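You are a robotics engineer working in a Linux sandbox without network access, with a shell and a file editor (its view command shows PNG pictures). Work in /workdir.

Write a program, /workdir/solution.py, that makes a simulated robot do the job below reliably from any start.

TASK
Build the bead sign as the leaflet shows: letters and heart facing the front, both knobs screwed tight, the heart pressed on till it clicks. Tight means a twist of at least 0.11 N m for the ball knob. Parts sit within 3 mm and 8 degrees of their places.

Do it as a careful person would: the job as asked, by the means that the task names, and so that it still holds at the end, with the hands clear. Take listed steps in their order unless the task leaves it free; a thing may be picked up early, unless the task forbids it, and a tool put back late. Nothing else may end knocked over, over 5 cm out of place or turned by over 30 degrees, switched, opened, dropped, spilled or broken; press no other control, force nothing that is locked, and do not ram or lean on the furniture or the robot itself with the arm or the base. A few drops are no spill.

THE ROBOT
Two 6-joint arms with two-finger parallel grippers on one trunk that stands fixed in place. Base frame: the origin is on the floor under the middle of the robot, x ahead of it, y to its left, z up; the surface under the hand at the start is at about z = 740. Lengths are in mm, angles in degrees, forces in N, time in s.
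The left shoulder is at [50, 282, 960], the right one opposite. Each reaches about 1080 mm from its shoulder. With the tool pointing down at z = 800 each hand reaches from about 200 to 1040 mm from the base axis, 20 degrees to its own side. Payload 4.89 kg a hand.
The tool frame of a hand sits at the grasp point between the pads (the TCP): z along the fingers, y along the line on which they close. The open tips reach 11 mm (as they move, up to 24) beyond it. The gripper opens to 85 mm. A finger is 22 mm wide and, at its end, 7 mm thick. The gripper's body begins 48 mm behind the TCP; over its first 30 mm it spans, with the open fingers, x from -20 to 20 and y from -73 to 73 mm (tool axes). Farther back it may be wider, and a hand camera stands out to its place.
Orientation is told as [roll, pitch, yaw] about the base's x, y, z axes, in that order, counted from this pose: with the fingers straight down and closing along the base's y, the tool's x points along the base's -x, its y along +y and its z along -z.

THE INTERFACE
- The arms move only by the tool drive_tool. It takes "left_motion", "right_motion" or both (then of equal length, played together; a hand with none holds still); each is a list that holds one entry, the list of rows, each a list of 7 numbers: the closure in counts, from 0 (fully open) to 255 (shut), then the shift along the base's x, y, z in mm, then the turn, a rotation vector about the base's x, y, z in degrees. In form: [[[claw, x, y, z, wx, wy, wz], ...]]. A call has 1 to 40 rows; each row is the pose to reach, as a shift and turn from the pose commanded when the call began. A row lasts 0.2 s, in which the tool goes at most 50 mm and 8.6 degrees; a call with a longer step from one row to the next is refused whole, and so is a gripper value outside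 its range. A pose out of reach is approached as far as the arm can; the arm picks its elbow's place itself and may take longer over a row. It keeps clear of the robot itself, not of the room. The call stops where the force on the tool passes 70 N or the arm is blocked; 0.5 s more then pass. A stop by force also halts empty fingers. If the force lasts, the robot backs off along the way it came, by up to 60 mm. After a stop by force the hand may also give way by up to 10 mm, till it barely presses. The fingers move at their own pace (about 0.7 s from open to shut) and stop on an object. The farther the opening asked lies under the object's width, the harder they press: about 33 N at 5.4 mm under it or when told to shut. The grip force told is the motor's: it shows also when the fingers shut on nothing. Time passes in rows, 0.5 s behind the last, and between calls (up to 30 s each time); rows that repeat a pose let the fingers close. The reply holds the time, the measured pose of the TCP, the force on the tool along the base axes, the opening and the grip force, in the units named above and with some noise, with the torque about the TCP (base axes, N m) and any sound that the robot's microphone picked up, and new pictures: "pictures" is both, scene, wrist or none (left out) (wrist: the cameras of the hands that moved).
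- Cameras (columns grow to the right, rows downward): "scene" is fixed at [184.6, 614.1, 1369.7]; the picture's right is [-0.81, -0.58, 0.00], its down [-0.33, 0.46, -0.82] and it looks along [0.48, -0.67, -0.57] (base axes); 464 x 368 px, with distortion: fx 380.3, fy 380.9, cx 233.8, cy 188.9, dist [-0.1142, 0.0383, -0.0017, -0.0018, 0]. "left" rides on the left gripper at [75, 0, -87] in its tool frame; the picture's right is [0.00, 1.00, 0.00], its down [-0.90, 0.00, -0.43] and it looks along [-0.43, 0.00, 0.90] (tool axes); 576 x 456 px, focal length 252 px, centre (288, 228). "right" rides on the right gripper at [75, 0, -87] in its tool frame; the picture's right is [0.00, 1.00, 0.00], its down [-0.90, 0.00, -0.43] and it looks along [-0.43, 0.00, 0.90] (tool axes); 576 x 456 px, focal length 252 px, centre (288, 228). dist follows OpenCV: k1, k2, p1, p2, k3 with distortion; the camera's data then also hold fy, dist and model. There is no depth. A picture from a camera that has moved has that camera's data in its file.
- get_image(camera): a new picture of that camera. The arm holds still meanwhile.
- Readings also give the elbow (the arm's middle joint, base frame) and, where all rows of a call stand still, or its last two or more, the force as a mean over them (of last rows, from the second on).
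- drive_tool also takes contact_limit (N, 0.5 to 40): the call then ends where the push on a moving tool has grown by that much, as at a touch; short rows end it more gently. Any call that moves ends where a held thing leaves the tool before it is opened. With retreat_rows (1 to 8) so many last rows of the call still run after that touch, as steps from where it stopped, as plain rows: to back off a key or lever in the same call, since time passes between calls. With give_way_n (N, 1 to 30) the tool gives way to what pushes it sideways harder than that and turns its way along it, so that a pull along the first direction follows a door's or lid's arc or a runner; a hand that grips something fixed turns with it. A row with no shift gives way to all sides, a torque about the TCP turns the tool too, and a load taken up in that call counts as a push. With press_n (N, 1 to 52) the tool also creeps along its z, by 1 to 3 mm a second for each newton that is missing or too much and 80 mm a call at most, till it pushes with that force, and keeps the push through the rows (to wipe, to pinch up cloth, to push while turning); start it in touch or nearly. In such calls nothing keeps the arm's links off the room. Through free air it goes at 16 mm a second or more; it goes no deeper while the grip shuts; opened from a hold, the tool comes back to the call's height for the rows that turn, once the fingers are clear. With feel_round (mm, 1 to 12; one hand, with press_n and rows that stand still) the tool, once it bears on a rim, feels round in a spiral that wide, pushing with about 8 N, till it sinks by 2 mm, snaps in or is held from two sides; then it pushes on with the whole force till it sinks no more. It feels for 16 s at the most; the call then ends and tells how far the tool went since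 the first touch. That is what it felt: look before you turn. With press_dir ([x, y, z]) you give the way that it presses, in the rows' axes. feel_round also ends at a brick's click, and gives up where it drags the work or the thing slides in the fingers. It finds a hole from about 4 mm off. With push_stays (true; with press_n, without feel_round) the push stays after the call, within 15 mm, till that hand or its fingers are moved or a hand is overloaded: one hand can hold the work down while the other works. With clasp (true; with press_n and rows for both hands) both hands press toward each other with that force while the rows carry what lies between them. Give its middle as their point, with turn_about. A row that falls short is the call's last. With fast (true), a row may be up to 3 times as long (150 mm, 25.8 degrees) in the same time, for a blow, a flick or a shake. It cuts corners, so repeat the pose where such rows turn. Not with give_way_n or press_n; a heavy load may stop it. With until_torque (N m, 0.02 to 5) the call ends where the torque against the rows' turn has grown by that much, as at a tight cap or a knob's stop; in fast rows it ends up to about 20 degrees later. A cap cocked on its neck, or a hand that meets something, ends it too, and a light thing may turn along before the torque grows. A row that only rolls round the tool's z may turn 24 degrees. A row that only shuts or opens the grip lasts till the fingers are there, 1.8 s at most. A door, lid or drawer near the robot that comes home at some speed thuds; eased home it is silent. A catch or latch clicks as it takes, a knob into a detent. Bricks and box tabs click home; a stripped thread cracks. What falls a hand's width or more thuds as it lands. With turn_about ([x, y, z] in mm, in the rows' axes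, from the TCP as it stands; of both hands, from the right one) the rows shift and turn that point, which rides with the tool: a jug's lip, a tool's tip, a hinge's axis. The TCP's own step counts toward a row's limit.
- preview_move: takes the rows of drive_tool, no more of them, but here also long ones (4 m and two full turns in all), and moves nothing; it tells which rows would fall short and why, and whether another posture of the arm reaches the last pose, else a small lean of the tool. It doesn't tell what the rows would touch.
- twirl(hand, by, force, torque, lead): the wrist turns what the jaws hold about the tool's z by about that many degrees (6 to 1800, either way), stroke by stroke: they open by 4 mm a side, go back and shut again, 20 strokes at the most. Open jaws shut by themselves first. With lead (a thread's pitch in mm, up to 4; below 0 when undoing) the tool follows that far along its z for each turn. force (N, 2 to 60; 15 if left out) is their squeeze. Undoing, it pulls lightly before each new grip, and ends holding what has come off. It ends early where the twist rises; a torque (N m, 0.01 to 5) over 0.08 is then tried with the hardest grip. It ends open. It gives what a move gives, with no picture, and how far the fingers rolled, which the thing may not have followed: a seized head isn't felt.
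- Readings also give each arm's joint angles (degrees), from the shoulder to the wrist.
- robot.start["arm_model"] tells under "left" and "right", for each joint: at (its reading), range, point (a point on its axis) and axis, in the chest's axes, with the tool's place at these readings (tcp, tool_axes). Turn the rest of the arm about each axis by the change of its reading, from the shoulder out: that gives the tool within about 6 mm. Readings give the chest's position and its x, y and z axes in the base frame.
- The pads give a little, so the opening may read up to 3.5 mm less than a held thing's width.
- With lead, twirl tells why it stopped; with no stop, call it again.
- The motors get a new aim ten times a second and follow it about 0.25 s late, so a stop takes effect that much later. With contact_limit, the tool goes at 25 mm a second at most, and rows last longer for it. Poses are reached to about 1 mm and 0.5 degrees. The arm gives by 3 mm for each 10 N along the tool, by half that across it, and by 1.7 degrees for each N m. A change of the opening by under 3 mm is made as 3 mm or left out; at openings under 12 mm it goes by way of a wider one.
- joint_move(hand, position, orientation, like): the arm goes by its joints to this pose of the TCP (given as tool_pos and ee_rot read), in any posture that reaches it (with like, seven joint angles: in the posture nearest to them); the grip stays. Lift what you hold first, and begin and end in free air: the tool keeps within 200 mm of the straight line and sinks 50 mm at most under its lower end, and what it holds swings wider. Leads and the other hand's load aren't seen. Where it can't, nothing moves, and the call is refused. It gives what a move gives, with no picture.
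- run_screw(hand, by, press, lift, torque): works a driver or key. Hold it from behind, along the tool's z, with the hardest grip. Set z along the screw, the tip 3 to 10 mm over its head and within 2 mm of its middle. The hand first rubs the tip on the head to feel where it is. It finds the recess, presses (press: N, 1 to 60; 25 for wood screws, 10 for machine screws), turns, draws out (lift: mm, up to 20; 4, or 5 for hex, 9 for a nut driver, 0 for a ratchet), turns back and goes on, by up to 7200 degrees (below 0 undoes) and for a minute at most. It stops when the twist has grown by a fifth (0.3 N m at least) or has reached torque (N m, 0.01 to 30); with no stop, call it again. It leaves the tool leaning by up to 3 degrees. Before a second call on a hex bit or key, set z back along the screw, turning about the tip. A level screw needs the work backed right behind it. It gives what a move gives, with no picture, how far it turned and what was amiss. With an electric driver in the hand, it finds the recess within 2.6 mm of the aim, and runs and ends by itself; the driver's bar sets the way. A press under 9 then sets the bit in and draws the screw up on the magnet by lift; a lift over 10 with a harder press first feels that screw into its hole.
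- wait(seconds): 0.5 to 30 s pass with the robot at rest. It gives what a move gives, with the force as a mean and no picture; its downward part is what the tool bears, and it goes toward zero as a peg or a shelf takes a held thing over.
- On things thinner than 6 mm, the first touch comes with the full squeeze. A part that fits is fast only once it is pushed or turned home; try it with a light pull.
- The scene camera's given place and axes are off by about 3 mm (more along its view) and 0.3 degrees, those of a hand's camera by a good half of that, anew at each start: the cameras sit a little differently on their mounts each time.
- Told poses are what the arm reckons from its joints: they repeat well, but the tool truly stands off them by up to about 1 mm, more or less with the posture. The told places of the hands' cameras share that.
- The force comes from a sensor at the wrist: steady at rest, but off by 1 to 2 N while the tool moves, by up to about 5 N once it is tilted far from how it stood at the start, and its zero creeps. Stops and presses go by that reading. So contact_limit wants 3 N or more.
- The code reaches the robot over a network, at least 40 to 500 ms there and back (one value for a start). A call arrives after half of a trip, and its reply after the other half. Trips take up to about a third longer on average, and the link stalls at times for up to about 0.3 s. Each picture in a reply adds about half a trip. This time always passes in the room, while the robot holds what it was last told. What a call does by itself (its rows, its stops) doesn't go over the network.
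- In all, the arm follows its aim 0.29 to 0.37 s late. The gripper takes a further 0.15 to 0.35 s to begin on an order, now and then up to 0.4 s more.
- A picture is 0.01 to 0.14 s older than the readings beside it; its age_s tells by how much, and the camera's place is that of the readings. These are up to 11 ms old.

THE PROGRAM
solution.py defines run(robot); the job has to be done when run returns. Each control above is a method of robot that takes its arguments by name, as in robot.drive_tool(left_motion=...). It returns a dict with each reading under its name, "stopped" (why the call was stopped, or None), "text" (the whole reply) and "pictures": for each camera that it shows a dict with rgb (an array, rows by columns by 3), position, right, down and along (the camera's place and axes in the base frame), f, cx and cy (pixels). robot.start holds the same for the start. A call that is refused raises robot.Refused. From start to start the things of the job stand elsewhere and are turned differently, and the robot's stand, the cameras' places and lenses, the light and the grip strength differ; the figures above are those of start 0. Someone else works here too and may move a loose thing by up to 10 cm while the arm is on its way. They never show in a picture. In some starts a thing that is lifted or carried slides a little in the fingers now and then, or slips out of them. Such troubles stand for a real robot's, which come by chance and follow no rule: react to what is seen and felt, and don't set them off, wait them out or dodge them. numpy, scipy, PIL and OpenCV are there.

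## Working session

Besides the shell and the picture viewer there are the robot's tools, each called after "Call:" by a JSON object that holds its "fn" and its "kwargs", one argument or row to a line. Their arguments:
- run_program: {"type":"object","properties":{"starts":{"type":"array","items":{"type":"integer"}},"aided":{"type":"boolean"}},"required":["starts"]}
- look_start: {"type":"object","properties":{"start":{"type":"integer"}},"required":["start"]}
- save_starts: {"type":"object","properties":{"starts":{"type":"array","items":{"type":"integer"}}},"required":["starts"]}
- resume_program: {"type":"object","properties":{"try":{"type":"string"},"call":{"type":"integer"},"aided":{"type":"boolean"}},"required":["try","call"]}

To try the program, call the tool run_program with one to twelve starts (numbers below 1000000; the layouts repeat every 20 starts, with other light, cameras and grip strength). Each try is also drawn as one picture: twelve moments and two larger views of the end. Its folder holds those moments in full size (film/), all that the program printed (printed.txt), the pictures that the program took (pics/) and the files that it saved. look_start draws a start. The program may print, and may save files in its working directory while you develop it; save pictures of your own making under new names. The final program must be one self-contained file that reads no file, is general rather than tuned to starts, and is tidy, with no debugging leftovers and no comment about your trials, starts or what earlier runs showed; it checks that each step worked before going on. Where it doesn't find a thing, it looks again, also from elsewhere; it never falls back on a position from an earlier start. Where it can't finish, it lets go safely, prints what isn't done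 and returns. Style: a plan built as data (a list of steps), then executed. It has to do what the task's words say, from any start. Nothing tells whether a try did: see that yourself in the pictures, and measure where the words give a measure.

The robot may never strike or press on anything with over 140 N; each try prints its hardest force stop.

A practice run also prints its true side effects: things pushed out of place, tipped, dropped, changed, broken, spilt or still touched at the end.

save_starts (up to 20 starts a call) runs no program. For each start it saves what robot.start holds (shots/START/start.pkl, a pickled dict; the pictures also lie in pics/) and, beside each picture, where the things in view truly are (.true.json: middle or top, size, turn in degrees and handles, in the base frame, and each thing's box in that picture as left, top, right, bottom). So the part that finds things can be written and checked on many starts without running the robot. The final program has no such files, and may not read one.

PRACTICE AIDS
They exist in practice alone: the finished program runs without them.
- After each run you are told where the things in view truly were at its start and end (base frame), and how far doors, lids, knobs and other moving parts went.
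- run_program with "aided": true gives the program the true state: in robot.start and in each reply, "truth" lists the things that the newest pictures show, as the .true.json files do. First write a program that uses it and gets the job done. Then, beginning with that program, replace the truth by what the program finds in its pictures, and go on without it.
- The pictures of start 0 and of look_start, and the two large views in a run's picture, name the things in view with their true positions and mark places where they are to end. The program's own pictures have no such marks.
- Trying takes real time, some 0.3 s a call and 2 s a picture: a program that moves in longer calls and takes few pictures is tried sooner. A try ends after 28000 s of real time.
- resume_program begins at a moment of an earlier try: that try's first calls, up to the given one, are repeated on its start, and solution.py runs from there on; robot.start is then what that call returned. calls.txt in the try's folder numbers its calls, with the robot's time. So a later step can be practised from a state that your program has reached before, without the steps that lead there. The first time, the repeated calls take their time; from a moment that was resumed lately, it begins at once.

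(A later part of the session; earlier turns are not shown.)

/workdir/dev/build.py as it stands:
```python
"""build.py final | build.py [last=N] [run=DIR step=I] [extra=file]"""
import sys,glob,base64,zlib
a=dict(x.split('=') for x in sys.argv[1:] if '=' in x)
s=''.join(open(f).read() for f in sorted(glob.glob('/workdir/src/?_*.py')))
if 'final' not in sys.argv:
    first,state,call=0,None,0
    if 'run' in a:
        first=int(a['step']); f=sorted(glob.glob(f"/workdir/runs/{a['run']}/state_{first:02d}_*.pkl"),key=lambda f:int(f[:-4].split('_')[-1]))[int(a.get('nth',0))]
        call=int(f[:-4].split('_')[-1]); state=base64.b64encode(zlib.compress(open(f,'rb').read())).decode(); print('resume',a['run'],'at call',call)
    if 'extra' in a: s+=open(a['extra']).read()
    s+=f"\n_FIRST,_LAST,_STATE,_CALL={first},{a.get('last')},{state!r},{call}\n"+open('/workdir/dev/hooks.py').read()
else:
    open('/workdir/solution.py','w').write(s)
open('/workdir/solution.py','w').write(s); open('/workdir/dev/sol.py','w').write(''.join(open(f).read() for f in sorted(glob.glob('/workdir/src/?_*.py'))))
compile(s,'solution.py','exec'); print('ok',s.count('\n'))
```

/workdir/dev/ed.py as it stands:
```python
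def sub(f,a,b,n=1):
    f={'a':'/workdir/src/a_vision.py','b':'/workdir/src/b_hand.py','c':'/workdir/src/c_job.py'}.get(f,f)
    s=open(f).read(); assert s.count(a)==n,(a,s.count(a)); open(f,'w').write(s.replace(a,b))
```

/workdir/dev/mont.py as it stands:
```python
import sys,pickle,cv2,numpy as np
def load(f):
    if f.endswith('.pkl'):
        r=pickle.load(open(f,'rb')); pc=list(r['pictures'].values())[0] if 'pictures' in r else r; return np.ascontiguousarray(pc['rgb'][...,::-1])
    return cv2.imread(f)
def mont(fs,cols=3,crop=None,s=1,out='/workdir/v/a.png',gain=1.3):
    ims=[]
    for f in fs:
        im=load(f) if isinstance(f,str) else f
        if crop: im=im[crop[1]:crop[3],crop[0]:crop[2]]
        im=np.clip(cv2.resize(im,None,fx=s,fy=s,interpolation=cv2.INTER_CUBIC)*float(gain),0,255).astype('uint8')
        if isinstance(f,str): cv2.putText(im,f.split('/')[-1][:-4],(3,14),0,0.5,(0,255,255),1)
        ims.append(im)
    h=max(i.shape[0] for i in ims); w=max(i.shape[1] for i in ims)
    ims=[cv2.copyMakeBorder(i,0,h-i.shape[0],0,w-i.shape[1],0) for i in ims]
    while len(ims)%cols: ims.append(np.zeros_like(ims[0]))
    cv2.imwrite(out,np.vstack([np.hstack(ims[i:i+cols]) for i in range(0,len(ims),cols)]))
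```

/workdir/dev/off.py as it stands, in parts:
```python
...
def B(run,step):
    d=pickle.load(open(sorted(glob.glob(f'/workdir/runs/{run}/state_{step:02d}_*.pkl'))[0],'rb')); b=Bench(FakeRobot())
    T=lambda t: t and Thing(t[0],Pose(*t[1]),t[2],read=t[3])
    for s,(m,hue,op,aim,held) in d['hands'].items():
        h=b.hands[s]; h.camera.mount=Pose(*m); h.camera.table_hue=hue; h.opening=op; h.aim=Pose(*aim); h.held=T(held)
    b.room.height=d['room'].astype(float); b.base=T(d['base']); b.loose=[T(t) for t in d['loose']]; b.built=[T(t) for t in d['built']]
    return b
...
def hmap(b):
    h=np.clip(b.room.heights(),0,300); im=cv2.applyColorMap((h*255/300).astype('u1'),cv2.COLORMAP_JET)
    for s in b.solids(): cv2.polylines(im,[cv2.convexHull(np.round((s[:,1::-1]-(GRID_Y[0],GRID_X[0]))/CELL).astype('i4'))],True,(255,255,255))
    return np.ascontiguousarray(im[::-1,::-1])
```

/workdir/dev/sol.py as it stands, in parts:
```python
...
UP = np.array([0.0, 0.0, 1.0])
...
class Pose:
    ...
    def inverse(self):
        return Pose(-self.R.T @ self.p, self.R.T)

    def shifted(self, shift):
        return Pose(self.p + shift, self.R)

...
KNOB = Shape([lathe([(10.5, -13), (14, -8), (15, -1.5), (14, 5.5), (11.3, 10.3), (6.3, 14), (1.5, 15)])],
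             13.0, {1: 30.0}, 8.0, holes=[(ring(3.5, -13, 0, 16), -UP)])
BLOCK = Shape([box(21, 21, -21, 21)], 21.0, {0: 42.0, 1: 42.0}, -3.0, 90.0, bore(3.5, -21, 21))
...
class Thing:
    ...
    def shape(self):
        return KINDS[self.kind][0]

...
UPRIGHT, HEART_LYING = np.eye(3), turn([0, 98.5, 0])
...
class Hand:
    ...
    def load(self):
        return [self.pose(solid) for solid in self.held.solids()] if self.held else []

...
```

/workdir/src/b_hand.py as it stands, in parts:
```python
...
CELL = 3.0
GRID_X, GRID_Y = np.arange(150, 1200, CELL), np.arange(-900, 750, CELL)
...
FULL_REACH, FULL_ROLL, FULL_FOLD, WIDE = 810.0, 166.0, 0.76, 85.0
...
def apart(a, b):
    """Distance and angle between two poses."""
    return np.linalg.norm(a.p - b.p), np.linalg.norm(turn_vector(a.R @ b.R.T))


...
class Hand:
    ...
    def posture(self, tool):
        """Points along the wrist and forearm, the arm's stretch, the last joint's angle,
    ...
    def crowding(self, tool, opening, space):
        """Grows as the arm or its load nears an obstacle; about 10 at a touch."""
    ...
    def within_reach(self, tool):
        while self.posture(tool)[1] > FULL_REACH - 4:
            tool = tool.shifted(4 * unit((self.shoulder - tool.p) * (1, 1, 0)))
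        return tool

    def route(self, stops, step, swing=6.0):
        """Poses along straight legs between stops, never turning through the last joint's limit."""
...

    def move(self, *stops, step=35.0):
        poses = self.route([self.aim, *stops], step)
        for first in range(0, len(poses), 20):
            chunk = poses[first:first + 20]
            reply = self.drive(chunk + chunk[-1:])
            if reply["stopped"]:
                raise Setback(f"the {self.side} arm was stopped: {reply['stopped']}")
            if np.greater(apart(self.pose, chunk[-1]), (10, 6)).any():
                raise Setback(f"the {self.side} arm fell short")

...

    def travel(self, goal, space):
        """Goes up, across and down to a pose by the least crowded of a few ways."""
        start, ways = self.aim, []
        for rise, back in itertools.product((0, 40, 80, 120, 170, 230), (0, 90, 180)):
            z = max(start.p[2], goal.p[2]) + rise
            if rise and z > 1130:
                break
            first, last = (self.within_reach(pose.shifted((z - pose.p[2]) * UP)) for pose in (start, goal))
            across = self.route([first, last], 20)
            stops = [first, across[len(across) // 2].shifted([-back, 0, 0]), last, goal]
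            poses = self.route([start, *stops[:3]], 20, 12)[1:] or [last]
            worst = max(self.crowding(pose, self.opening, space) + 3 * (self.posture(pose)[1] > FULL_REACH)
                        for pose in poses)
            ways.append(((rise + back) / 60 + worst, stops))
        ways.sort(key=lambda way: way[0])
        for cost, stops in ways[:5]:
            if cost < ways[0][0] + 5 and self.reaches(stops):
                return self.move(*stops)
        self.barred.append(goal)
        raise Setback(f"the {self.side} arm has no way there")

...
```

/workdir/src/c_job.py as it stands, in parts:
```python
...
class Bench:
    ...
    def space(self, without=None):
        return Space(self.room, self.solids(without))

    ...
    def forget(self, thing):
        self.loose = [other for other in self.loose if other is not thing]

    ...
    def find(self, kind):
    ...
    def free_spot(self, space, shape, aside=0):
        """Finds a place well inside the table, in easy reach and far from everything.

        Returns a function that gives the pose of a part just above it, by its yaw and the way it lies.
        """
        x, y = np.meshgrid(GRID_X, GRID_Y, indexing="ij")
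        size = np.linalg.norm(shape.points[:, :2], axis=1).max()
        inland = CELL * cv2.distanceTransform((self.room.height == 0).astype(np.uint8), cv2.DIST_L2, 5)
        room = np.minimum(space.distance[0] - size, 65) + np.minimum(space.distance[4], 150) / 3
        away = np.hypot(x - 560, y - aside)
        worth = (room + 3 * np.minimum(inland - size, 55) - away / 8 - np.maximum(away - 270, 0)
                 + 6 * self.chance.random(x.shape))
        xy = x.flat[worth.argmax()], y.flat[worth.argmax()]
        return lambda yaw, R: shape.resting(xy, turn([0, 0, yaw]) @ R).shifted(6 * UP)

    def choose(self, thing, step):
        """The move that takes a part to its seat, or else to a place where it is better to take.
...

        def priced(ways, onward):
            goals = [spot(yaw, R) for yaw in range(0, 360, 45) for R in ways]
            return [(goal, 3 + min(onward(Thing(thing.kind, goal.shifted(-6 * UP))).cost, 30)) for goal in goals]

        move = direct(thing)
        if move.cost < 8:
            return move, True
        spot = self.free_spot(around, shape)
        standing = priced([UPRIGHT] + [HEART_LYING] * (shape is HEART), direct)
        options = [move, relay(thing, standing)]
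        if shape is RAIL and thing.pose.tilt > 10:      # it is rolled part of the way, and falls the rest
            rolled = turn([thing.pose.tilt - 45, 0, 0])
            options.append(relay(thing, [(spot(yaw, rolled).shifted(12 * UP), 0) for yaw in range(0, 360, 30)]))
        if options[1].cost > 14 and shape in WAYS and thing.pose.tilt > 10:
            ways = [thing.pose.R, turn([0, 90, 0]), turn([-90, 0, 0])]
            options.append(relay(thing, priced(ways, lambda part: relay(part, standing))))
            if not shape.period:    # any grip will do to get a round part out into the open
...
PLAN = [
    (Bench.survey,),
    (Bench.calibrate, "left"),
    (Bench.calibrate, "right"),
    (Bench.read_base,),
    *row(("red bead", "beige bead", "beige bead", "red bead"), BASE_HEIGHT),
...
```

Call:
{"fn": "run_program", "kwargs": {
  "starts": [123,124,125,126,127,128]
}}

```text
start 123: the program ran to its end; ended at 1234 s after 436 calls; force stops 0; side effects: none; picture: runs/040_start123/film.png
truly, at the start (base frame, mm): sign base middle [636.0, -70.0, 814.0], turned -90.0 degrees; red sign bead middle [528.0, -291.0, 751.0], turned -62.0 degrees; beige sign bead middle [603.0, -455.0, 751.0], turned 38.0 degrees; beige sign bead middle [682.0, -322.0, 751.0], turned 57.0 degrees; red sign bead middle [688.0, -259.0, 751.0], turned -80.0 degrees; pink sign bead middle [593.0, -380.0, 751.0], turned -115.0 degrees; white sign bead middle [550.0, -205.0, 751.0], turned -111.0 degrees; white sign bead middle [594.0, -278.0, 751.0], turned 123.0 degrees; pink sign bead middle [514.0, -382.0, 751.0], turned -113.0 degrees; red letter block middle [472.0, 175.0, 761.0], turned 1.0 degrees; white letter block middle [498.0, 106.0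, 761.0], turned 39.0 degrees; pink letter block middle [718.0, 9.0, 761.0], turned -172.0 degrees; grey letter block middle [728.0, -124.0, 761.0], turned -79.0 degrees; top rail middle [461.0, -204.0, 754.0], turned 92.0 degrees; ball knob middle [764.0, -227.0, 754.0], turned -114.0 degrees; ball knob middle [767.0, -342.0, 754.0], turned -112.0 degrees
truly, at the end (base frame, mm): sign base middle [636.0, -70.0, 814.0], turned -90.0 degrees; red sign bead middle [636.0, -169.0, 789.0], turned 9.0 degrees; red sign bead middle [635.0, 28.0, 789.0], turned -67.0 degrees; pink sign bead middle [635.0, 28.0, 854.0], turned -25.0 degrees; white sign bead middle [636.0, -38.0, 853.0], turned -35.0 degrees; white sign bead middle [636.0, -104.0, 853.0], turned -147.0 degrees; pink sign bead middle [636.0, -169.0, 854.0], turned -9.0 degrees; red letter block middle [636.0, 28.0, 821.0], turned -90.0 degrees; white letter block middle [636.0, -37.0, 821.0], turned -89.0 degrees; pink letter block middle [636.0, -104.0, 821.0], turned -90.0 degrees; grey letter block middle [636.0, -170.0, 821.0], turned -90.0 degrees; top rail middle [636.0, -70.0, 879.0], turned 90.0 degrees; ball knob middle [635.0, 29.0, 893.0], turned -104.0 degrees; ball knob middle [636.0, -169.0, 893.0], turned 137.0 degrees; heart topper middle [636.0, -70.0, 907.0], turned 90.0 degrees; red silk rose middle [461.0, 485.0, 760.0], turned 145.0 degrees
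The sign is built.

start 124: the program ran to its end; ended at 1306 s after 480 calls; force stops 0; side effects: none; picture: runs/040_start124/film.png
truly, at the start (base frame, mm): sign base middle [714.0, -78.0, 814.0], turned -86.0 degrees; red sign bead middle [514.0, -285.0, 751.0], turned -8.0 degrees; beige sign bead middle [678.0, -483.0, 751.0], turned -122.0 degrees; beige sign bead middle [681.0, -318.0, 751.0], turned -79.0 degrees; red sign bead middle [643.0, -381.0, 751.0], turned -97.0 degrees; pink sign bead middle [562.0, -451.0, 751.0], turned 20.0 degrees; white sign bead middle [591.0, -309.0, 751.0], turned -102.0 degrees; white sign bead middle [733.0, -386.0, 751.0], turned -15.0 degrees; pink sign bead middle [518.0, -341.0, 751.0], turned -88.0 degrees; red letter block middle [554.0, 64.0, 761.0], turned -97.0 degrees; white letter block middle [589.0, 265.0, 761.0], turned -94.0 degrees; pink letter block middle [569.0, 329.0, 761.0], turned -73.0 degrees; grey letter block middle [746.0, 118.0, 761.0], turned 83.0 degrees; top rail middle [539.0, -129.0, 754.0], turned -112.0 degrees; ball knob middle [855.0, -258.0, 754.0], turned -86.0 degrees; ball knob middle [756.0, -299.0, 754.0], turned -88.0 degrees
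truly, at the end (base frame, mm): sign base middle [714.0, -78.0, 814.0], turned -86.0 degrees; red sign bead middle [707.0, 20.0, 789.0], turned 124.0 degrees; red sign bead middle [723.0, -177.0, 789.0], turned 23.0 degrees; pink sign bead middle [723.0, -177.0, 854.0], turned 129.0 degrees; white sign bead middle [717.0, -112.0, 854.0], turned 91.0 degrees; red letter block middle [707.0, 20.0, 821.0], turned -86.0 degrees; pink letter block middle [718.0, -111.0, 821.0], turned -87.0 degrees; grey letter block middle [723.0, -177.0, 821.0], turned -85.0 degrees; top rail middle [714.0, -78.0, 879.0], turned -86.0 degrees; ball knob middle [722.0, -177.0, 893.0], turned -9.0 degrees; heart topper middle [714.0, -78.0, 907.0], turned 94.0 degrees; red silk rose middle [511.0, 485.0, 760.0], turned 145.0 degrees; pink silk rose middle [591.0, 485.0, 760.0], turned -27.0 degrees
Setback: the fingers missed the V block
The sign is built.

start 125: the program ran to its end; ended at 1255 s after 453 calls; force stops 0; side effects: none; picture: runs/040_start125/film.png
truly, at the start (base frame, mm): sign base middle [635.0, -10.0, 814.0], turned 87.0 degrees; red sign bead middle [521.0, -174.0, 751.0], turned -119.0 degrees; beige sign bead middle [599.0, -389.0, 751.0], turned -113.0 degrees; beige sign bead middle [635.0, -265.0, 751.0], turned -100.0 degrees; red sign bead middle [651.0, -213.0, 751.0], turned -16.0 degrees; pink sign bead middle [489.0, -398.0, 751.0], turned -74.0 degrees; white sign bead middle [491.0, -241.0, 751.0], turned 69.0 degrees; white sign bead middle [574.0, -217.0, 751.0], turned -122.0 degrees; pink sign bead middle [579.0, -275.0, 751.0], turned -128.0 degrees; red letter block middle [574.0, 343.0, 761.0], turned 26.0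 degrees; white letter block middle [498.0, 288.0, 761.0], turned 29.0 degrees; pink letter block middle [685.0, 405.0, 761.0], turned -78.0 degrees; grey letter block middle [740.0, 49.0, 761.0], turned -122.0 degrees; top rail middle [433.0, -25.0, 754.0], turned -92.0 degrees; ball knob middle [795.0, -152.0, 754.0], turned -103.0 degrees; ball knob middle [710.0, -222.0, 754.0], turned -91.0 degrees
truly, at the end (base frame, mm): sign base middle [634.0, -10.0, 814.0], turned 87.0 degrees; beige sign bead middle [636.0, 23.0, 789.0], turned -7.0 degrees; red sign bead middle [639.0, 89.0, 789.0], turned 50.0 degrees; pink sign bead middle [640.0, 89.0, 854.0], turned 28.0 degrees; white sign bead middle [636.0, 23.0, 853.0], turned 96.0 degrees; white sign bead middle [633.0, -43.0, 853.0], turned -95.0 degrees; pink sign bead middle [629.0, -109.0, 854.0], turned -40.0 degrees; red letter block middle [629.0, -108.0, 821.0], turned 87.0 degrees; white letter block middle [633.0, -42.0, 821.0], turned 87.0 degrees; pink letter block middle [636.0, 23.0, 821.0], turned 87.0 degrees; grey letter block middle [640.0, 89.0, 821.0], turned 87.0 degrees; top rail middle [635.0, -10.0, 879.0], turned -93.0 degrees; ball knob middle [629.0, -109.0, 893.0], turned -18.0 degrees; ball knob middle [640.0, 89.0, 893.0], turned 4.0 degrees; heart topper middle [635.0, -11.0, 907.0], turned 86.0 degrees; red silk rose middle [461.0, 535.0, 760.0], turned 145.0 degrees
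The sign is built.

start 126: the program ran to its end; ended at 1465 s after 483 calls; force stops 0; side effects: none; picture: runs/040_start126/film.png
truly, at the start (base frame, mm): sign base middle [734.0, -96.0, 814.0], turned -93.0 degrees; red sign bead middle [552.0, -267.0, 751.0], turned -118.0 degrees; beige sign bead middle [690.0, -439.0, 751.0], turned -65.0 degrees; beige sign bead middle [645.0, -210.0, 751.0], turned -104.0 degrees; red sign bead middle [625.0, -313.0, 751.0], turned -90.0 degrees; pink sign bead middle [613.0, -444.0, 751.0], turned -124.0 degrees; white sign bead middle [781.0, -295.0, 751.0], turned -80.0 degrees; white sign bead middle [701.0, -340.0, 751.0], turned -85.0 degrees; pink sign bead middle [644.0, -377.0, 751.0], turned -91.0 degrees; red letter block middle [626.0, 234.0, 761.0], turned 99.0 degrees; white letter block middle [835.0, -29.0, 761.0], turned 8.0 degrees; pink letter block middle [773.0, 262.0, 761.0], turned 15.0 degrees; grey letter block middle [768.0, 171.0, 761.0], turned 153.0 degrees; top rail middle [573.0, -55.0, 754.0], turned 109.0 degrees; ball knob middle [879.0, -271.0, 754.0], turned -105.0 degrees; ball knob middle [791.0, -421.0, 754.0], turned 152.0 degrees
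truly, at the end (base frame, mm): sign base middle [734.0, -96.0, 814.0], turned -93.0 degrees; red sign bead middle [730.0, -195.0, 789.0], turned -104.0 degrees; beige sign bead middle [733.0, -129.0, 789.0], turned 29.0 degrees; beige sign bead middle [736.0, -63.0, 789.0], turned -1.0 degrees; red sign bead middle [739.0, 3.0, 789.0], turned -4.0 degrees; pink sign bead middle [730.0, -195.0, 854.0], turned -22.0 degrees; white sign bead middle [736.0, -64.0, 854.0], turned -53.0 degrees; white sign bead middle [733.0, -129.0, 853.0], turned 3.0 degrees; pink sign bead middle [739.0, 3.0, 854.0], turned 43.0 degrees; red letter block middle [739.0, 3.0, 821.0], turned -93.0 degrees; white letter block middle [736.0, -63.0, 821.0], turned -93.0 degrees; pink letter block middle [733.0, -129.0, 821.0], turned -93.0 degrees; grey letter block middle [730.0, -195.0, 821.0], turned -93.0 degrees; top rail middle [734.0, -96.0, 879.0], turned 87.0 degrees; ball knob middle [739.0, 3.0, 893.0], turned -17.0 degrees; ball knob middle [730.0, -195.0, 893.0], turned -88.0 degrees
Setback: the E block slipped out of the fingers
The sign is built.

start 127: the program ran to its end; ended at 1286 s after 445 calls; force stops 0; side effects: none; picture: runs/040_start127/film.png
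truly, at the start (base frame, mm): sign base middle [643.0, -79.0, 814.0], turned -86.0 degrees; red sign bead middle [445.0, -272.0, 751.0], turned -77.0 degrees; beige sign bead middle [573.0, -454.0, 751.0], turned -63.0 degrees; beige sign bead middle [694.0, -307.0, 751.0], turned -101.0 degrees; red sign bead middle [638.0, -296.0, 751.0], turned -101.0 degrees; pink sign bead middle [430.0, -421.0, 751.0], turned 160.0 degrees; white sign bead middle [547.0, -283.0, 751.0], turned -82.0 degrees; white sign bead middle [604.0, -355.0, 751.0], turned -110.0 degrees; pink sign bead middle [498.0, -290.0, 751.0], turned -63.0 degrees; red letter block middle [711.0, 184.0, 761.0], turned 103.0 degrees; white letter block middle [441.0, 194.0, 761.0], turned -83.0 degrees; pink letter block middle [566.0, 192.0, 761.0], turned 59.0 degrees; grey letter block middle [445.0, -14.0, 761.0], turned 173.0 degrees; top rail middle [527.0, -95.0, 754.0], turned -84.0 degrees; ball knob middle [794.0, -211.0, 754.0], turned -92.0 degrees; ball knob middle [807.0, -330.0, 754.0], turned -90.0 degrees
truly, at the end (base frame, mm): sign base middle [642.0, -79.0, 814.0], turned -85.0 degrees; red sign bead middle [650.0, -178.0, 789.0], turned 10.0 degrees; red sign bead middle [635.0, 19.0, 789.0], turned -7.0 degrees; pink sign bead middle [650.0, -178.0, 854.0], turned -75.0 degrees; white sign bead middle [645.0, -113.0, 853.0], turned 0.0 degrees; pink sign bead middle [635.0, 19.0, 854.0], turned 32.0 degrees; red letter block middle [634.0, 19.0, 821.0], turned -85.0 degrees; white letter block middle [640.0, -47.0, 821.0], turned -85.0 degrees; pink letter block middle [645.0, -112.0, 821.0], turned -86.0 degrees; grey letter block middle [651.0, -178.0, 821.0],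 turned -85.0 degrees; top rail middle [643.0, -79.0, 879.0], turned -85.0 degrees; ball knob middle [634.0, 19.0, 893.0], turned -13.0 degrees; ball knob middle [650.0, -178.0, 893.0], turned 32.0 degrees; heart topper middle [643.0, -79.0, 907.0], turned 95.0 degrees; pink silk rose middle [621.0, 485.0, 760.0], turned 20.0 degrees
Setback: the V block slipped out of the fingers
The sign is built.

start 128: the program ran to its end; ended at 1869 s after 745 calls; force stops 0; side effects: ls knob0 on the floor; picture: runs/040_start128/film.png
truly, at the start (base frame, mm): sign base middle [779.0, -13.0, 814.0], turned 90.0 degrees; red sign bead middle [621.0, -285.0, 751.0], turned -73.0 degrees; beige sign bead middle [579.0, -384.0, 751.0], turned -6.0 degrees; beige sign bead middle [775.0, -280.0, 751.0], turned 50.0 degrees; red sign bead middle [691.0, -377.0, 751.0], turned -70.0 degrees; pink sign bead middle [687.0, -439.0, 751.0], turned -87.0 degrees; white sign bead middle [592.0, -212.0, 751.0], turned -91.0 degrees; white sign bead middle [719.0, -293.0, 751.0], turned -99.0 degrees; pink sign bead middle [632.0, -357.0, 751.0], turned 130.0 degrees; red letter block middle [583.0, -149.0, 761.0], turned -55.0 degrees; white letter block middle [539.0, 139.0, 761.0], turned -83.0 degrees; pink letter block middle [648.0, 239.0, 761.0], turned -134.0 degrees; grey letter block middle [547.0, 227.0, 761.0], turned -145.0 degrees; top rail middle [653.0, 32.0, 754.0], turned -114.0 degrees; ball knob middle [839.0, -245.0, 754.0], turned -94.0 degrees; ball knob middle [804.0, -420.0, 754.0], turned -107.0 degrees
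truly, at the end (base frame, mm): sign base middle [779.0, -13.0, 814.0], turned 90.0 degrees; red sign bead middle [778.0, -112.0, 789.0], turned 5.0 degrees; beige sign bead middle [779.0, 19.0, 789.0], turned 106.0 degrees; beige sign bead middle [779.0, -46.0, 789.0], turned 150.0 degrees; red sign bead middle [779.0, 85.0, 789.0], turned 18.0 degrees; pink sign bead middle [780.0, 85.0, 854.0], turned 18.0 degrees; white sign bead middle [778.0, -47.0, 853.0], turned -62.0 degrees; white sign bead middle [779.0, 20.0, 853.0], turned -10.0 degrees; pink sign bead middle [778.0, -112.0, 854.0], turned -141.0 degrees; red letter block middle [779.0, -112.0, 821.0], turned 90.0 degrees; white letter block middle [779.0, -46.0, 821.0], turned 90.0 degrees; pink letter block middle [779.0, 20.0, 821.0], turned 90.0 degrees; grey letter block middle [779.0, 86.0, 821.0], turned 90.0 degrees; top rail middle [780.0, -14.0, 879.0], turned -90.0 degrees; ball knob middle [461.0, 261.0, 14.0], turned 77.0 degrees; ball knob middle [779.0, -112.0, 893.0], turned -43.0 degrees
Setback: the knob slipped out of the fingers
Setback: the knob slipped out of the fingers
Setback: no knob is to be seen
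Setback: no knob is to be seen
Setback: no knob is to be seen
Setback: no knob is to be seen
Setback: no knob is to be seen
Setback: no knob is to be seen
Setback: no knob is to be seen
Not done: screw on knob; press on heart; clear hands
```

```bash
cd /workdir; d=runs/040_start128; ls $d; head -3 $d/calls.txt; python3 - <<'E'
import json,glob
for f in sorted(glob.glob('/workdir/runs/040_start128/pics/*.json'))[55:105]:
    j=json.load(open(f)); print(f.split('/')[-1][:-5], [round(x) for x in j['position']], end=' | ')
print(list(j))
E
```

```text
calls.txt
film
film.png
pics
printed.txt
solution.py
1 3.6 s drive_tool
2 5.2 s drive_tool
3 6.5 s drive_tool
338_right [779, -55, 1025] | 343_right [616, -422, 914] | 352_right [778, 12, 1026] | 358_right [778, 10, 1025] | 362_right [623, -37, 913] | 369_right [734, -88, 1024] | 376_right [779, -88, 1024] | 380_right [765, -244, 915] | 384_right [839, -370, 927] | 388_right [763, -244, 915] | 398_right [754, -238, 1067] | 401_right [692, -28, 1159] | 405_right [775, -212, 900] | 409_right [822, -325, 986] | 414_right [773, -213, 900] | 418_right [823, -101, 987] | 422_right [774, -214, 900] | 426_right [822, -325, 987] | 431_right [774, -213, 900] | 440_right [517, -75, 1052] | 443_right [692, -28, 1158] | 448_right [782, -349, 916] | 452_right [677, -420, 927] | 456_right [729, -420, 915] | 463_right [780, -187, 1027] | 482_right [738, -49, 1036] | 485_right [481, -260, 1158] | 487_right [700, -260, 1159] | 489_right [701, -60, 1158] | 491_right [521, -40, 1158] | 496_left [500, 200, 1157] | 498_left [679, 200, 1157] | 501_right [511, -310, 1159] | 503_right [731, -311, 1158] | 505_right [730, -111, 1159] | 507_right [550, -90, 1158] | 510_left [530, 149, 1158] | 512_left [710, 149, 1158] | 515_right [511, -208, 1158] | 517_right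 [730, -208, 1158] | 520_right [730, -9, 1159] | 522_right [550, 11, 1158] | 525_left [530, 251, 1158] | 527_left [710, 252, 1158] | 528_left [710, 252, 1158] | 531_left [682, 10, 1158] | 534_right [480, -260, 1158] | 536_right [700, -260, 1159] | 538_right [700, -60, 1158] | 540_right [522, -39, 1158] | ['position', 'right', 'down', 'along', 'f', 'cx', 'cy', 'age_s']
```

View /workdir/runs/040_start128/film.png

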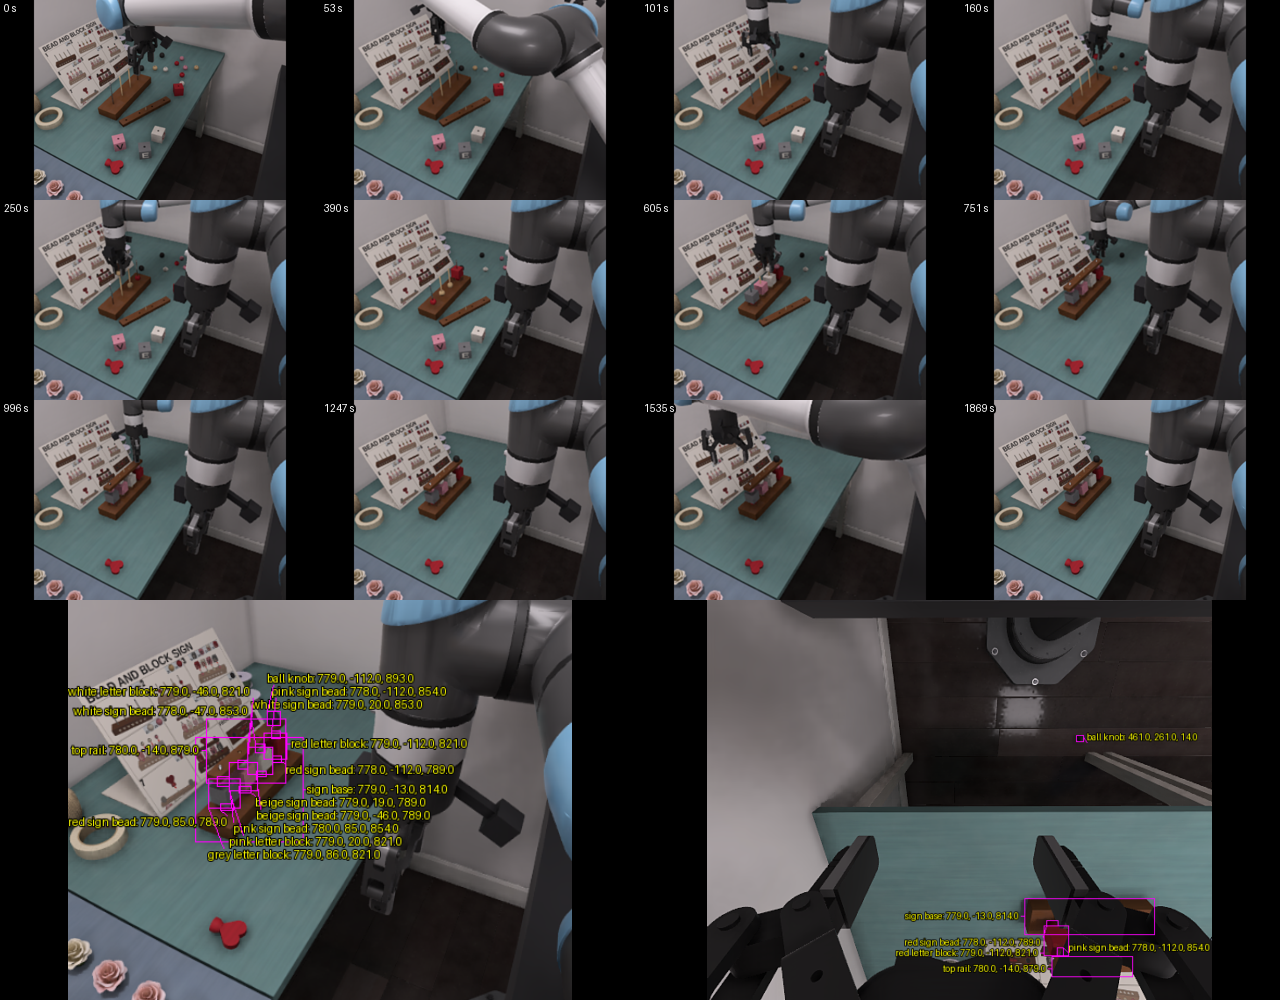

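```bash
cd /workdir; cat dev/tchoose.py; sed -n 1,40p dev/off.py
```

```text
"""kinematic dry run: how many moves to mount a part lying any way at random free places"""
import sys,time; sys.path.insert(0,'/workdir/dev')
from off import *
rng=np.random.default_rng(int(sys.argv[1])); S={}; t0=time.time()
for run in sorted(glob.glob('/workdir/runs/020_*')):
    r=run.split('/')[-1]
    for i in (5,6,9,13,17):
        if not glob.glob(run+f'/state_{i:02d}_*'): continue
        for rep in range(2):
            b=B(r,i); st=PLAN[i][1]; t=[x for x in b.loose if x.kind==st.kind][0]; sp=b.space(t); sz=np.linalg.norm(t.shape.points[:,:2],axis=1).max()
            for _ in range(3000):
                xy=rng.uniform([380,-450],[880,380]); ij=((xy-(GRID_X[0],GRID_Y[0]))/CELL).astype(int)
                R=turn([0,0,rng.uniform(0,360)])@(WAYS[t.shape][rng.integers(len(WAYS[t.shape]))] if t.shape in WAYS else HEART_LYING if t.shape is HEART else np.eye(3))
                t.pose=t.shape.resting(xy,R)
                if b.room.height[ij[0],ij[1]]==0 and sp.gaps(t.pose(t.shape.probes)*(1,1,0)+TABLE*UP,0).min()>10: break
            out=f'{r[-1]} {st.kind} {xy.round()} t{t.pose.tilt:.0f}:'; ok=False; worst=0
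            for n in range(6):
                try: m,d=b.choose(t,st)
                except Setback as e: out+=' '+str(e); break
                sp=b.space(t); c=m.hand.crowding(m.pick,approach_opening(m.width),sp); worst=max(worst,c)
                out+=f' {m.hand.side[0]}{m.cost:.0f}/{c:.0f}'
                if d: ok=True; break
                t.pose=t.shape.resting(m.goal.p,(m.goal@m.grip.inverse()@m.pick.inverse()@t.pose).R if not t.shape.period and abs(m.goal.tilt-t.pose.tilt)>20 and abs(lean(m.pick)-lean(m.goal@m.grip.inverse()))<1 and lean(m.pick)<15 else m.goal.R)
                if not t.shape.period and t.pose.tilt>10: t.pose.R=min(WAYS[t.shape],key=lambda w:-abs(w[:,2]@t.pose.R[:,2]) if t.shape is BEAD else -w[:,2]@t.pose.R[:,2])
            S.setdefault((st.kind.split()[-1],n if ok else 'fail'),[]).append(1)
            if not ok or n>2 or worst>9: print(out)
print({k:len(v) for k,v in sorted(S.items(),key=str)},time.time()-t0)
import sys,pickle,glob,json; sys.path[:0]=['/workdir/dev']
from sol import *
from mont import mont
np.set_printoptions(precision=2,suppress=True,linewidth=170)
def V(run,n,mount=None):
    d=pickle.load(open(f'/workdir/runs/{run}/v{n:03d}.pkl','rb'))
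    v=View(d['pic'],d['tcp'],d['w'],Camera(mount or Pose(*d['mount']),d['hue'])); v.truth=d['truth']; v.side=d['side']; return v
class FakeRobot:
    start=pickle.load(open('/workdir/shots/0/start.pkl','rb'))
def B(run,step):
    d=pickle.load(open(sorted(glob.glob(f'/workdir/runs/{run}/state_{step:02d}_*.pkl'))[0],'rb')); b=Bench(FakeRobot())
    T=lambda t: t and Thing(t[0],Pose(*t[1]),t[2],read=t[3])
    for s,(m,hue,op,aim,held) in d['hands'].items():
        h=b.hands[s]; h.camera.mount=Pose(*m); h.camera.table_hue=hue; h.opening=op; h.aim=Pose(*aim); h.held=T(held)
    b.room.height=d['room'].astype(float); b.base=T(d['base']); b.loose=[T(t) for t in d['loose']]; b.built=[T(t) for t in d['built']]
    return b
def draw(v,things,s=1.5,screens=()):
    im=cv2.resize(v.rgb[...,::-1].astype('u1'),None,fx=s,fy=s,interpolation=cv2.INTER_CUBIC)
    for t in things:
        P,n,o=model_edges(v,t.shape,t.pose,[Screen(x) for x in screens])
        for u in v.project(P): cv2.circle(im,tuple(np.round((u+.5)*s-.5).astype(int)),0,(0,255,255),-1)
    return im
def show(run,ns,s=1,crop=None,cols=3,fits=True,gain=1.2):
    F=pickle.load(open(f'/workdir/runs/{run}/fits.pkl','rb')) if fits else []; ims=[]
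    for n in ns:
        im=draw(V(run,n),[Thing(k,Pose(p,R)) for m,k,p,R,w in F if m==n],s)
        if crop: im=np.ascontiguousarray(im[int(crop[1]*s):int(crop[3]*s),int(crop[0]*s):int(crop[2]*s)])
        cv2.putText(im,str(n),(3,14),0,.5,(0,255,255)); ims.append(im)
    mont(ims,min(cols,len(ims)),gain=gain)
def hmap(b):
    h=np.clip(b.room.heights(),0,300); im=cv2.applyColorMap((h*255/300).astype('u1'),cv2.COLORMAP_JET)
    for s in b.solids(): cv2.polylines(im,[cv2.convexHull(np.round((s[:,1::-1]-(GRID_Y[0],GRID_X[0]))/CELL).astype('i4'))],True,(255,255,255))
    return np.ascontiguousarray(im[::-1,::-1])
```

```bash
cd /workdir; grep -n "step=" src/b_hand.py src/c_job.py; cat > /tmp/e.py <<'E'
import sys; sys.path.insert(0,'dev')
from ed import sub
sub('b','''    def move(self, *stops, step=35.0):
        poses = self.route([self.aim, *stops], step)
''','''    def move(self, *stops):
        poses = self.route([self.aim, *stops], 18 if self.held else 35)
''')
sub('b','''    def travel(self, goal, space):
        """Goes up, across and down to a pose by the least crowded of a few ways."""
        start, ways = self.aim, []
        for rise, back in itertools.product((0, 40, 80, 120, 170, 230), (0, 90, 180)):
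            z = max(start.p[2], goal.p[2]) + rise
            if rise and z > 1130:
                break
            first, last = (self.within_reach(pose.shifted((z - pose.p[2]) * UP)) for pose in (start, goal))
            across = self.route([first, last], 20)
            stops = [first, across[len(across) // 2].shifted([-back, 0, 0]), last, goal]
            poses = self.route([start, *stops[:3]], 20, 12)[1:] or [last]
            worst = max(self.crowding(pose, self.opening, space) + 3 * (self.posture(pose)[1] > FULL_REACH)
                        for pose in poses)
            ways.append(((rise + back) / 60 + worst, stops))
        ways.sort(key=lambda way: way[0])
        for cost, stops in ways[:5]:
''','''    def ways_to(self, goal, space):
        """Ways up, across and down to a pose, with a cost for the detour. A load is best kept low."""
        start = self.aim
        for rise, back in itertools.product((0, 40, 80, 120, 170, 230), (0, 90, 180)):
            z = max(start.p[2], goal.p[2]) + rise
            if rise and z > 1130:
                return
            first, last = (self.within_reach(pose.shifted((z - pose.p[2]) * UP)) for pose in (start, goal))
            across = self.route([first, last], 20)
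            yield (rise + back) / 60, [first, across[len(across) // 2].shifted([-back, 0, 0]), last, goal]
            if self.held and rise == back == 0:
                low = [pose.shifted((start.p[2] - z) * UP) for pose in across]
                barrier = next((pose for pose in low if self.crowding(pose, self.opening, space) > 1), low[-1])
                i = next(i for i, pose in enumerate(low) if apart(pose, barrier)[0] < 60)
                yield -1, [low[i], across[i], last, goal]

    def travel(self, goal, space):
        """Takes the least crowded way to a pose."""
        ways = []
        for detour, stops in self.ways_to(goal, space):
            poses = self.route([self.aim, *stops[:3]], 20, 12)[1:] or stops[2:3]
            worst = max(self.crowding(pose, self.opening, space) + 3 * (self.posture(pose)[1] > FULL_REACH)
                        for pose in poses)
            ways.append((detour + worst, stops))
        ways.sort(key=lambda way: way[0])
        for cost, stops in ways[:5]:
''')
sub('c','''        worth = (room + 3 * np.minimum(inland - size, 55) - away / 8 - np.maximum(away - 270, 0)
                 + 6 * self.chance.random(x.shape))
''','''        worth = (room + 3 * np.minimum(inland - size, 55) - away / 8 - np.maximum(away - 270, 0)
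                 + 6 * self.chance.random(x.shape))
        if not shape.period:    # it may roll
            worth += np.minimum(inland, 200) / 3
''')
sub('c','''        spot = self.free_spot(around, shape)
''','''        spot = self.free_spot(around, shape, 0 if shape.period or thing.pose.tilt < 10 else
                              np.clip(thing.pose.p[1], -220, 220))
''')
E
python3 /tmp/e.py; python3 dev/build.py; cat > dev/tway.py <<'E'
import sys,time; sys.path.insert(0,'/workdir/dev')
from off import *
ims=[]
for r in sys.argv[1:]:
    for i in (4,9,16,17,19):
        b=B(r,i); st=PLAN[i][1]; t=b.find(st.kind) if any(x.kind==st.kind for x in b.loose) else None
        if not t: continue
        im=hmap(b); px=lambda p:(int(len(GRID_Y)-1-(p[1]-GRID_Y[0])/CELL),int(len(GRID_X)-1-(p[0]-GRID_X[0])/CELL))
        if t.shape is BLOCK: t.read=True
        m,d=b.choose(t,st); h=m.hand; b.forget(t); h.held=Thing(t.kind,m.grip); h.aim=m.pick.shifted(55*UP); h.opening=0
        goal=(m.goal@m.grip.inverse()).shifted((st.hover if d else 50)*UP); got=[]
        h.reaches=lambda s:True; h.move=lambda *s:got.extend(s)
        t0=time.time(); h.travel(goal,b.space())
        print(r,st.kind,d,h.side,[p.p.round().astype(int).tolist() for p in [h.aim]+got],round(time.time()-t0,2))
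        for a,c in zip([h.aim]+got,got): cv2.line(im,px(a.p),px(c.p),(0,255,0) if c.p[2]<880 else (0,0,255),2)
        if i==17:
            h.held=None
            for y in (-220,0,220):
                s=b.free_spot(b.space(),KNOB,y)(0,UPRIGHT); cv2.circle(im,px(s.p),5,(255,255,255),-1); print('  spot',y,s.p.round())
        ims.append(np.ascontiguousarray(im[50:300,60:480]))
mont(ims,3)
E
python3 dev/tway.py 033_start20 025_start28
```

```text
src/b_hand.py:224:    def move(self, *stops, step=35.0):
src/b_hand.py:234:    def feel(self, goal, limit, step=4.0):
ok 1843Traceback (most recent call last):
  File "/workdir/dev/tway.py", line 6, in <module>
    b=B(r,i); st=PLAN[i][1]; t=b.find(st.kind) if any(x.kind==st.kind for x in b.loose) else None
  File "/workdir/dev/off.py", line 11, in B
    d=pickle.load(open(sorted(glob.glob(f'/workdir/runs/{run}/state_{step:02d}_*.pkl'))[0],'rb')); b=Bench(FakeRobot())
                                                                                                     ~~~~~^^^^^^^^^^^^^
  File "/workdir/dev/sol.py", line 1061, in __init__
    self.troubles = (Setback, robot.Refused, ValueError, cv2.error)     # the last two: a senseless picture
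                              ^^^^^^^^^^^^^
AttributeError: 'FakeRobot' object has no attribute 'Refused'
```

```bash
cd /workdir; sed -i "s/^class FakeRobot:/class FakeRobot:\n    Refused=KeyError/" dev/off.py; python3 dev/tway.py 033_start20 025_start28
```

```text
033_start20 red bead True right [[568, -183, 822], [594, -119, 822], [594, -119, 939], [659, 39, 939], [659, 39, 939]] 0.27
033_start20 O block True right [[782, -72, 841], [752, -61, 841], [752, -61, 958], [659, -27, 958], [659, -27, 958]] 0.27
033_start20 rail True right [[516, -175, 821], [559, -140, 821], [559, -140, 937], [659, -60, 937], [659, -60, 937]] 0.38
033_start20 knob True right [[771, -192, 823], [763, -174, 823], [763, -174, 940], [659, 39, 940], [659, 39, 940]] 0.43
  spot -220 [ 642. -336.  759.]
  spot 0 [633. 219. 759.]
  spot 220 [633. 222. 759.]
033_start20 heart False left [[761, 161, 818], [761, 161, 989], [628, 70, 989], [513, -9, 989], [513, -9, 819]] 0.32
025_start28 red bead True right [[620, -287, 822], [710, -188, 822], [710, -188, 938], [779, -112, 938], [779, -112, 938]] 0.26
025_start28 O block True left [[538, 139, 841], [708, 8, 841], [708, 8, 958], [779, -46, 958], [779, -46, 958]] 0.29
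025_start28 rail True right [[653, 32, 821], [671, 26, 821], [671, 26, 937], [779, -13, 937], [779, -13, 937]] 0.24
025_start28 knob True right [[839, -243, 823], [832, -227, 823], [832, -227, 940], [779, -112, 940], [779, -112, 940]] 0.24
  spot -220 [ 687. -270.  759.]
  spot 0 [609.   6. 759.]
  spot 220 [684. 243. 759.]
025_start28 heart False left [[572, 313, 818], [568, 63, 818], [568, 63, 819], [567, 6, 819], [567, 6, 819]] 0.31
```

View /workdir/v/a.png

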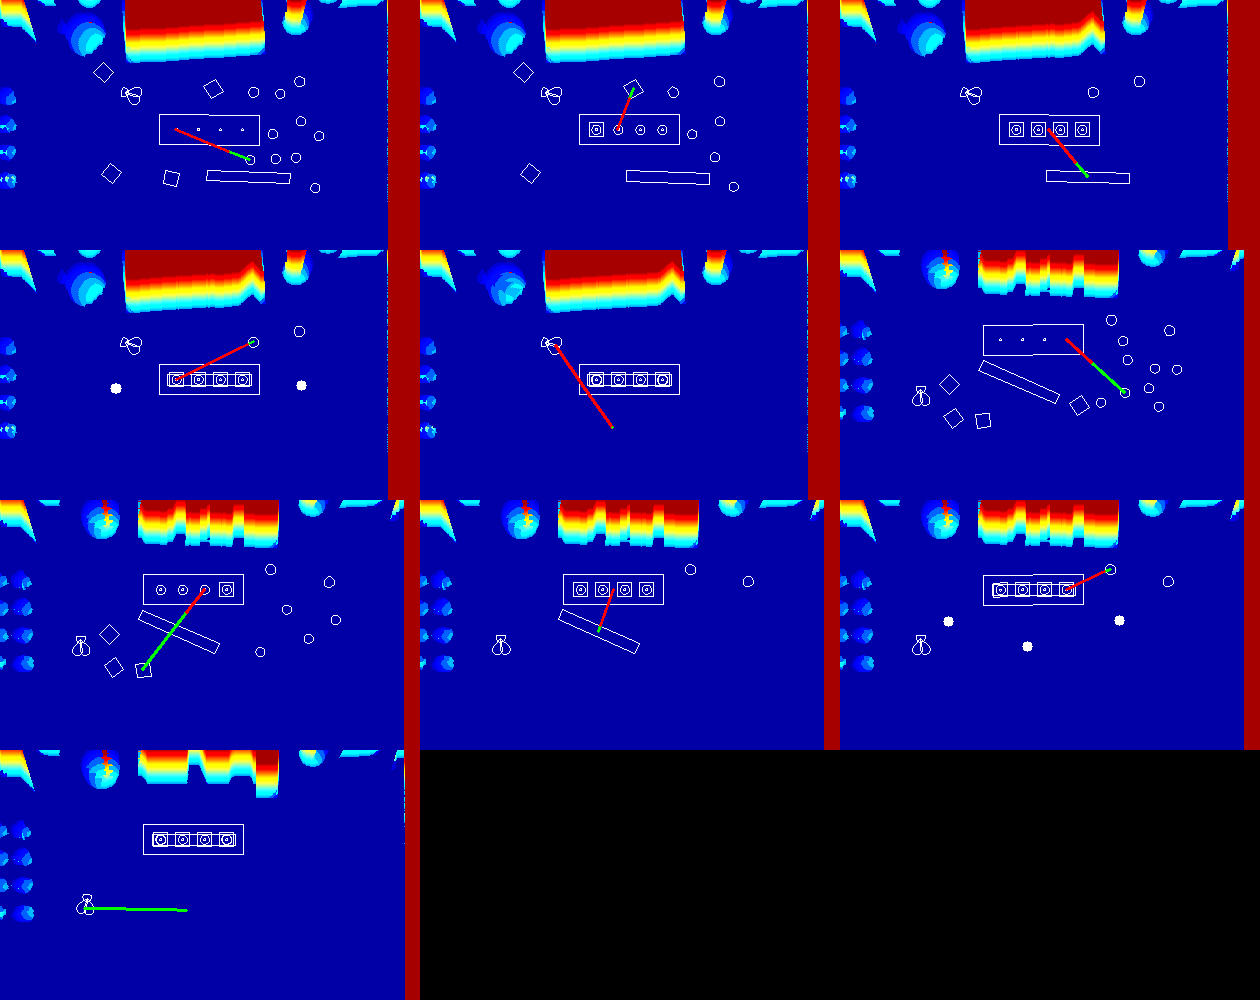

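```bash
cd /workdir; cat > /tmp/e.py <<'E'
import sys; sys.path.insert(0,'dev')
from ed import sub
sub('c','''    def free_spot(self, space, shape, aside=0):
        """Finds a place well inside the table, in easy reach and far from everything.
''','''    def free_spot(self, space, shape, side):
        """Finds a place well inside the table and far from everything, in the middle (side 0) or before one arm.
''')
sub('c','y - aside)','y - 180 * side)')
sub('c','''        if not shape.period:    # it may roll
''','''        if side and not shape.period:   # it may roll
''')
sub('c','''        spot = self.free_spot(around, shape, 0 if shape.period or thing.pose.tilt < 10 else
                              np.clip(thing.pose.p[1], -220, 220))
''','''        rolls = not shape.period and thing.pose.tilt > 10
        spot = self.free_spot(around, shape, rolls * np.sign(thing.pose.p[1]))
''')
sub('c','''            if not shape.period:    # any grip''','''            if rolls:   # any grip''')
sub('c','self.free_spot(space, shape, 180 * hand.outward)','self.free_spot(space, shape, hand.outward)')
E
python3 /tmp/e.py; python3 dev/build.py; sed -e "s#runs/020_\*#runs/033_*#; s/for i in (5,6,9,13,17)/for i in (5,13,17)/; s/{r\[-1\]}/{r[-2:]}/" dev/tchoose.py > dev/tchoose2.py; mkdir -p /tmp/old; cp dev/bak/final_040.py /tmp/old/sol.py; sed "s#^from off import \*#sys.path.insert(0,'/tmp/old'); import sol; from off import *#" dev/tchoose2.py > /tmp/tc_old.py; (timeout 550 python3 dev/tchoose2.py 1 > /tmp/new.txt 2>&1 &  timeout 550 python3 /tmp/tc_old.py 1 > /tmp/old.txt 2>&1; wait); echo NEW; cat /tmp/new.txt; echo OLD; cat /tmp/old.txt
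```

```text
ok 1843
NEW
20 white bead [742.  -1.] t90: r12/0 r14/0 r11/0 r1/0
20 knob [ 839. -417.] t168: r35/0 r18/0 r14/0 r14/0 r12/0 r1/0
{('bead', 1): 23, ('bead', 2): 8, ('bead', 3): 1, ('knob', 1): 5, ('knob', 2): 10, ('knob', 5): 1} 177.69734740257263
OLD
20 knob [ 839. -417.] t168: r35/0 r18/0 r12/0 r1/0
{('bead', 1): 24, ('bead', 2): 8, ('knob', 1): 5, ('knob', 2): 10, ('knob', 3): 1} 179.70984864234924
```

```bash
cd /workdir; awk 'length>120 {print FILENAME": "FNR}' src/*.py
```

```text
(no output)
```

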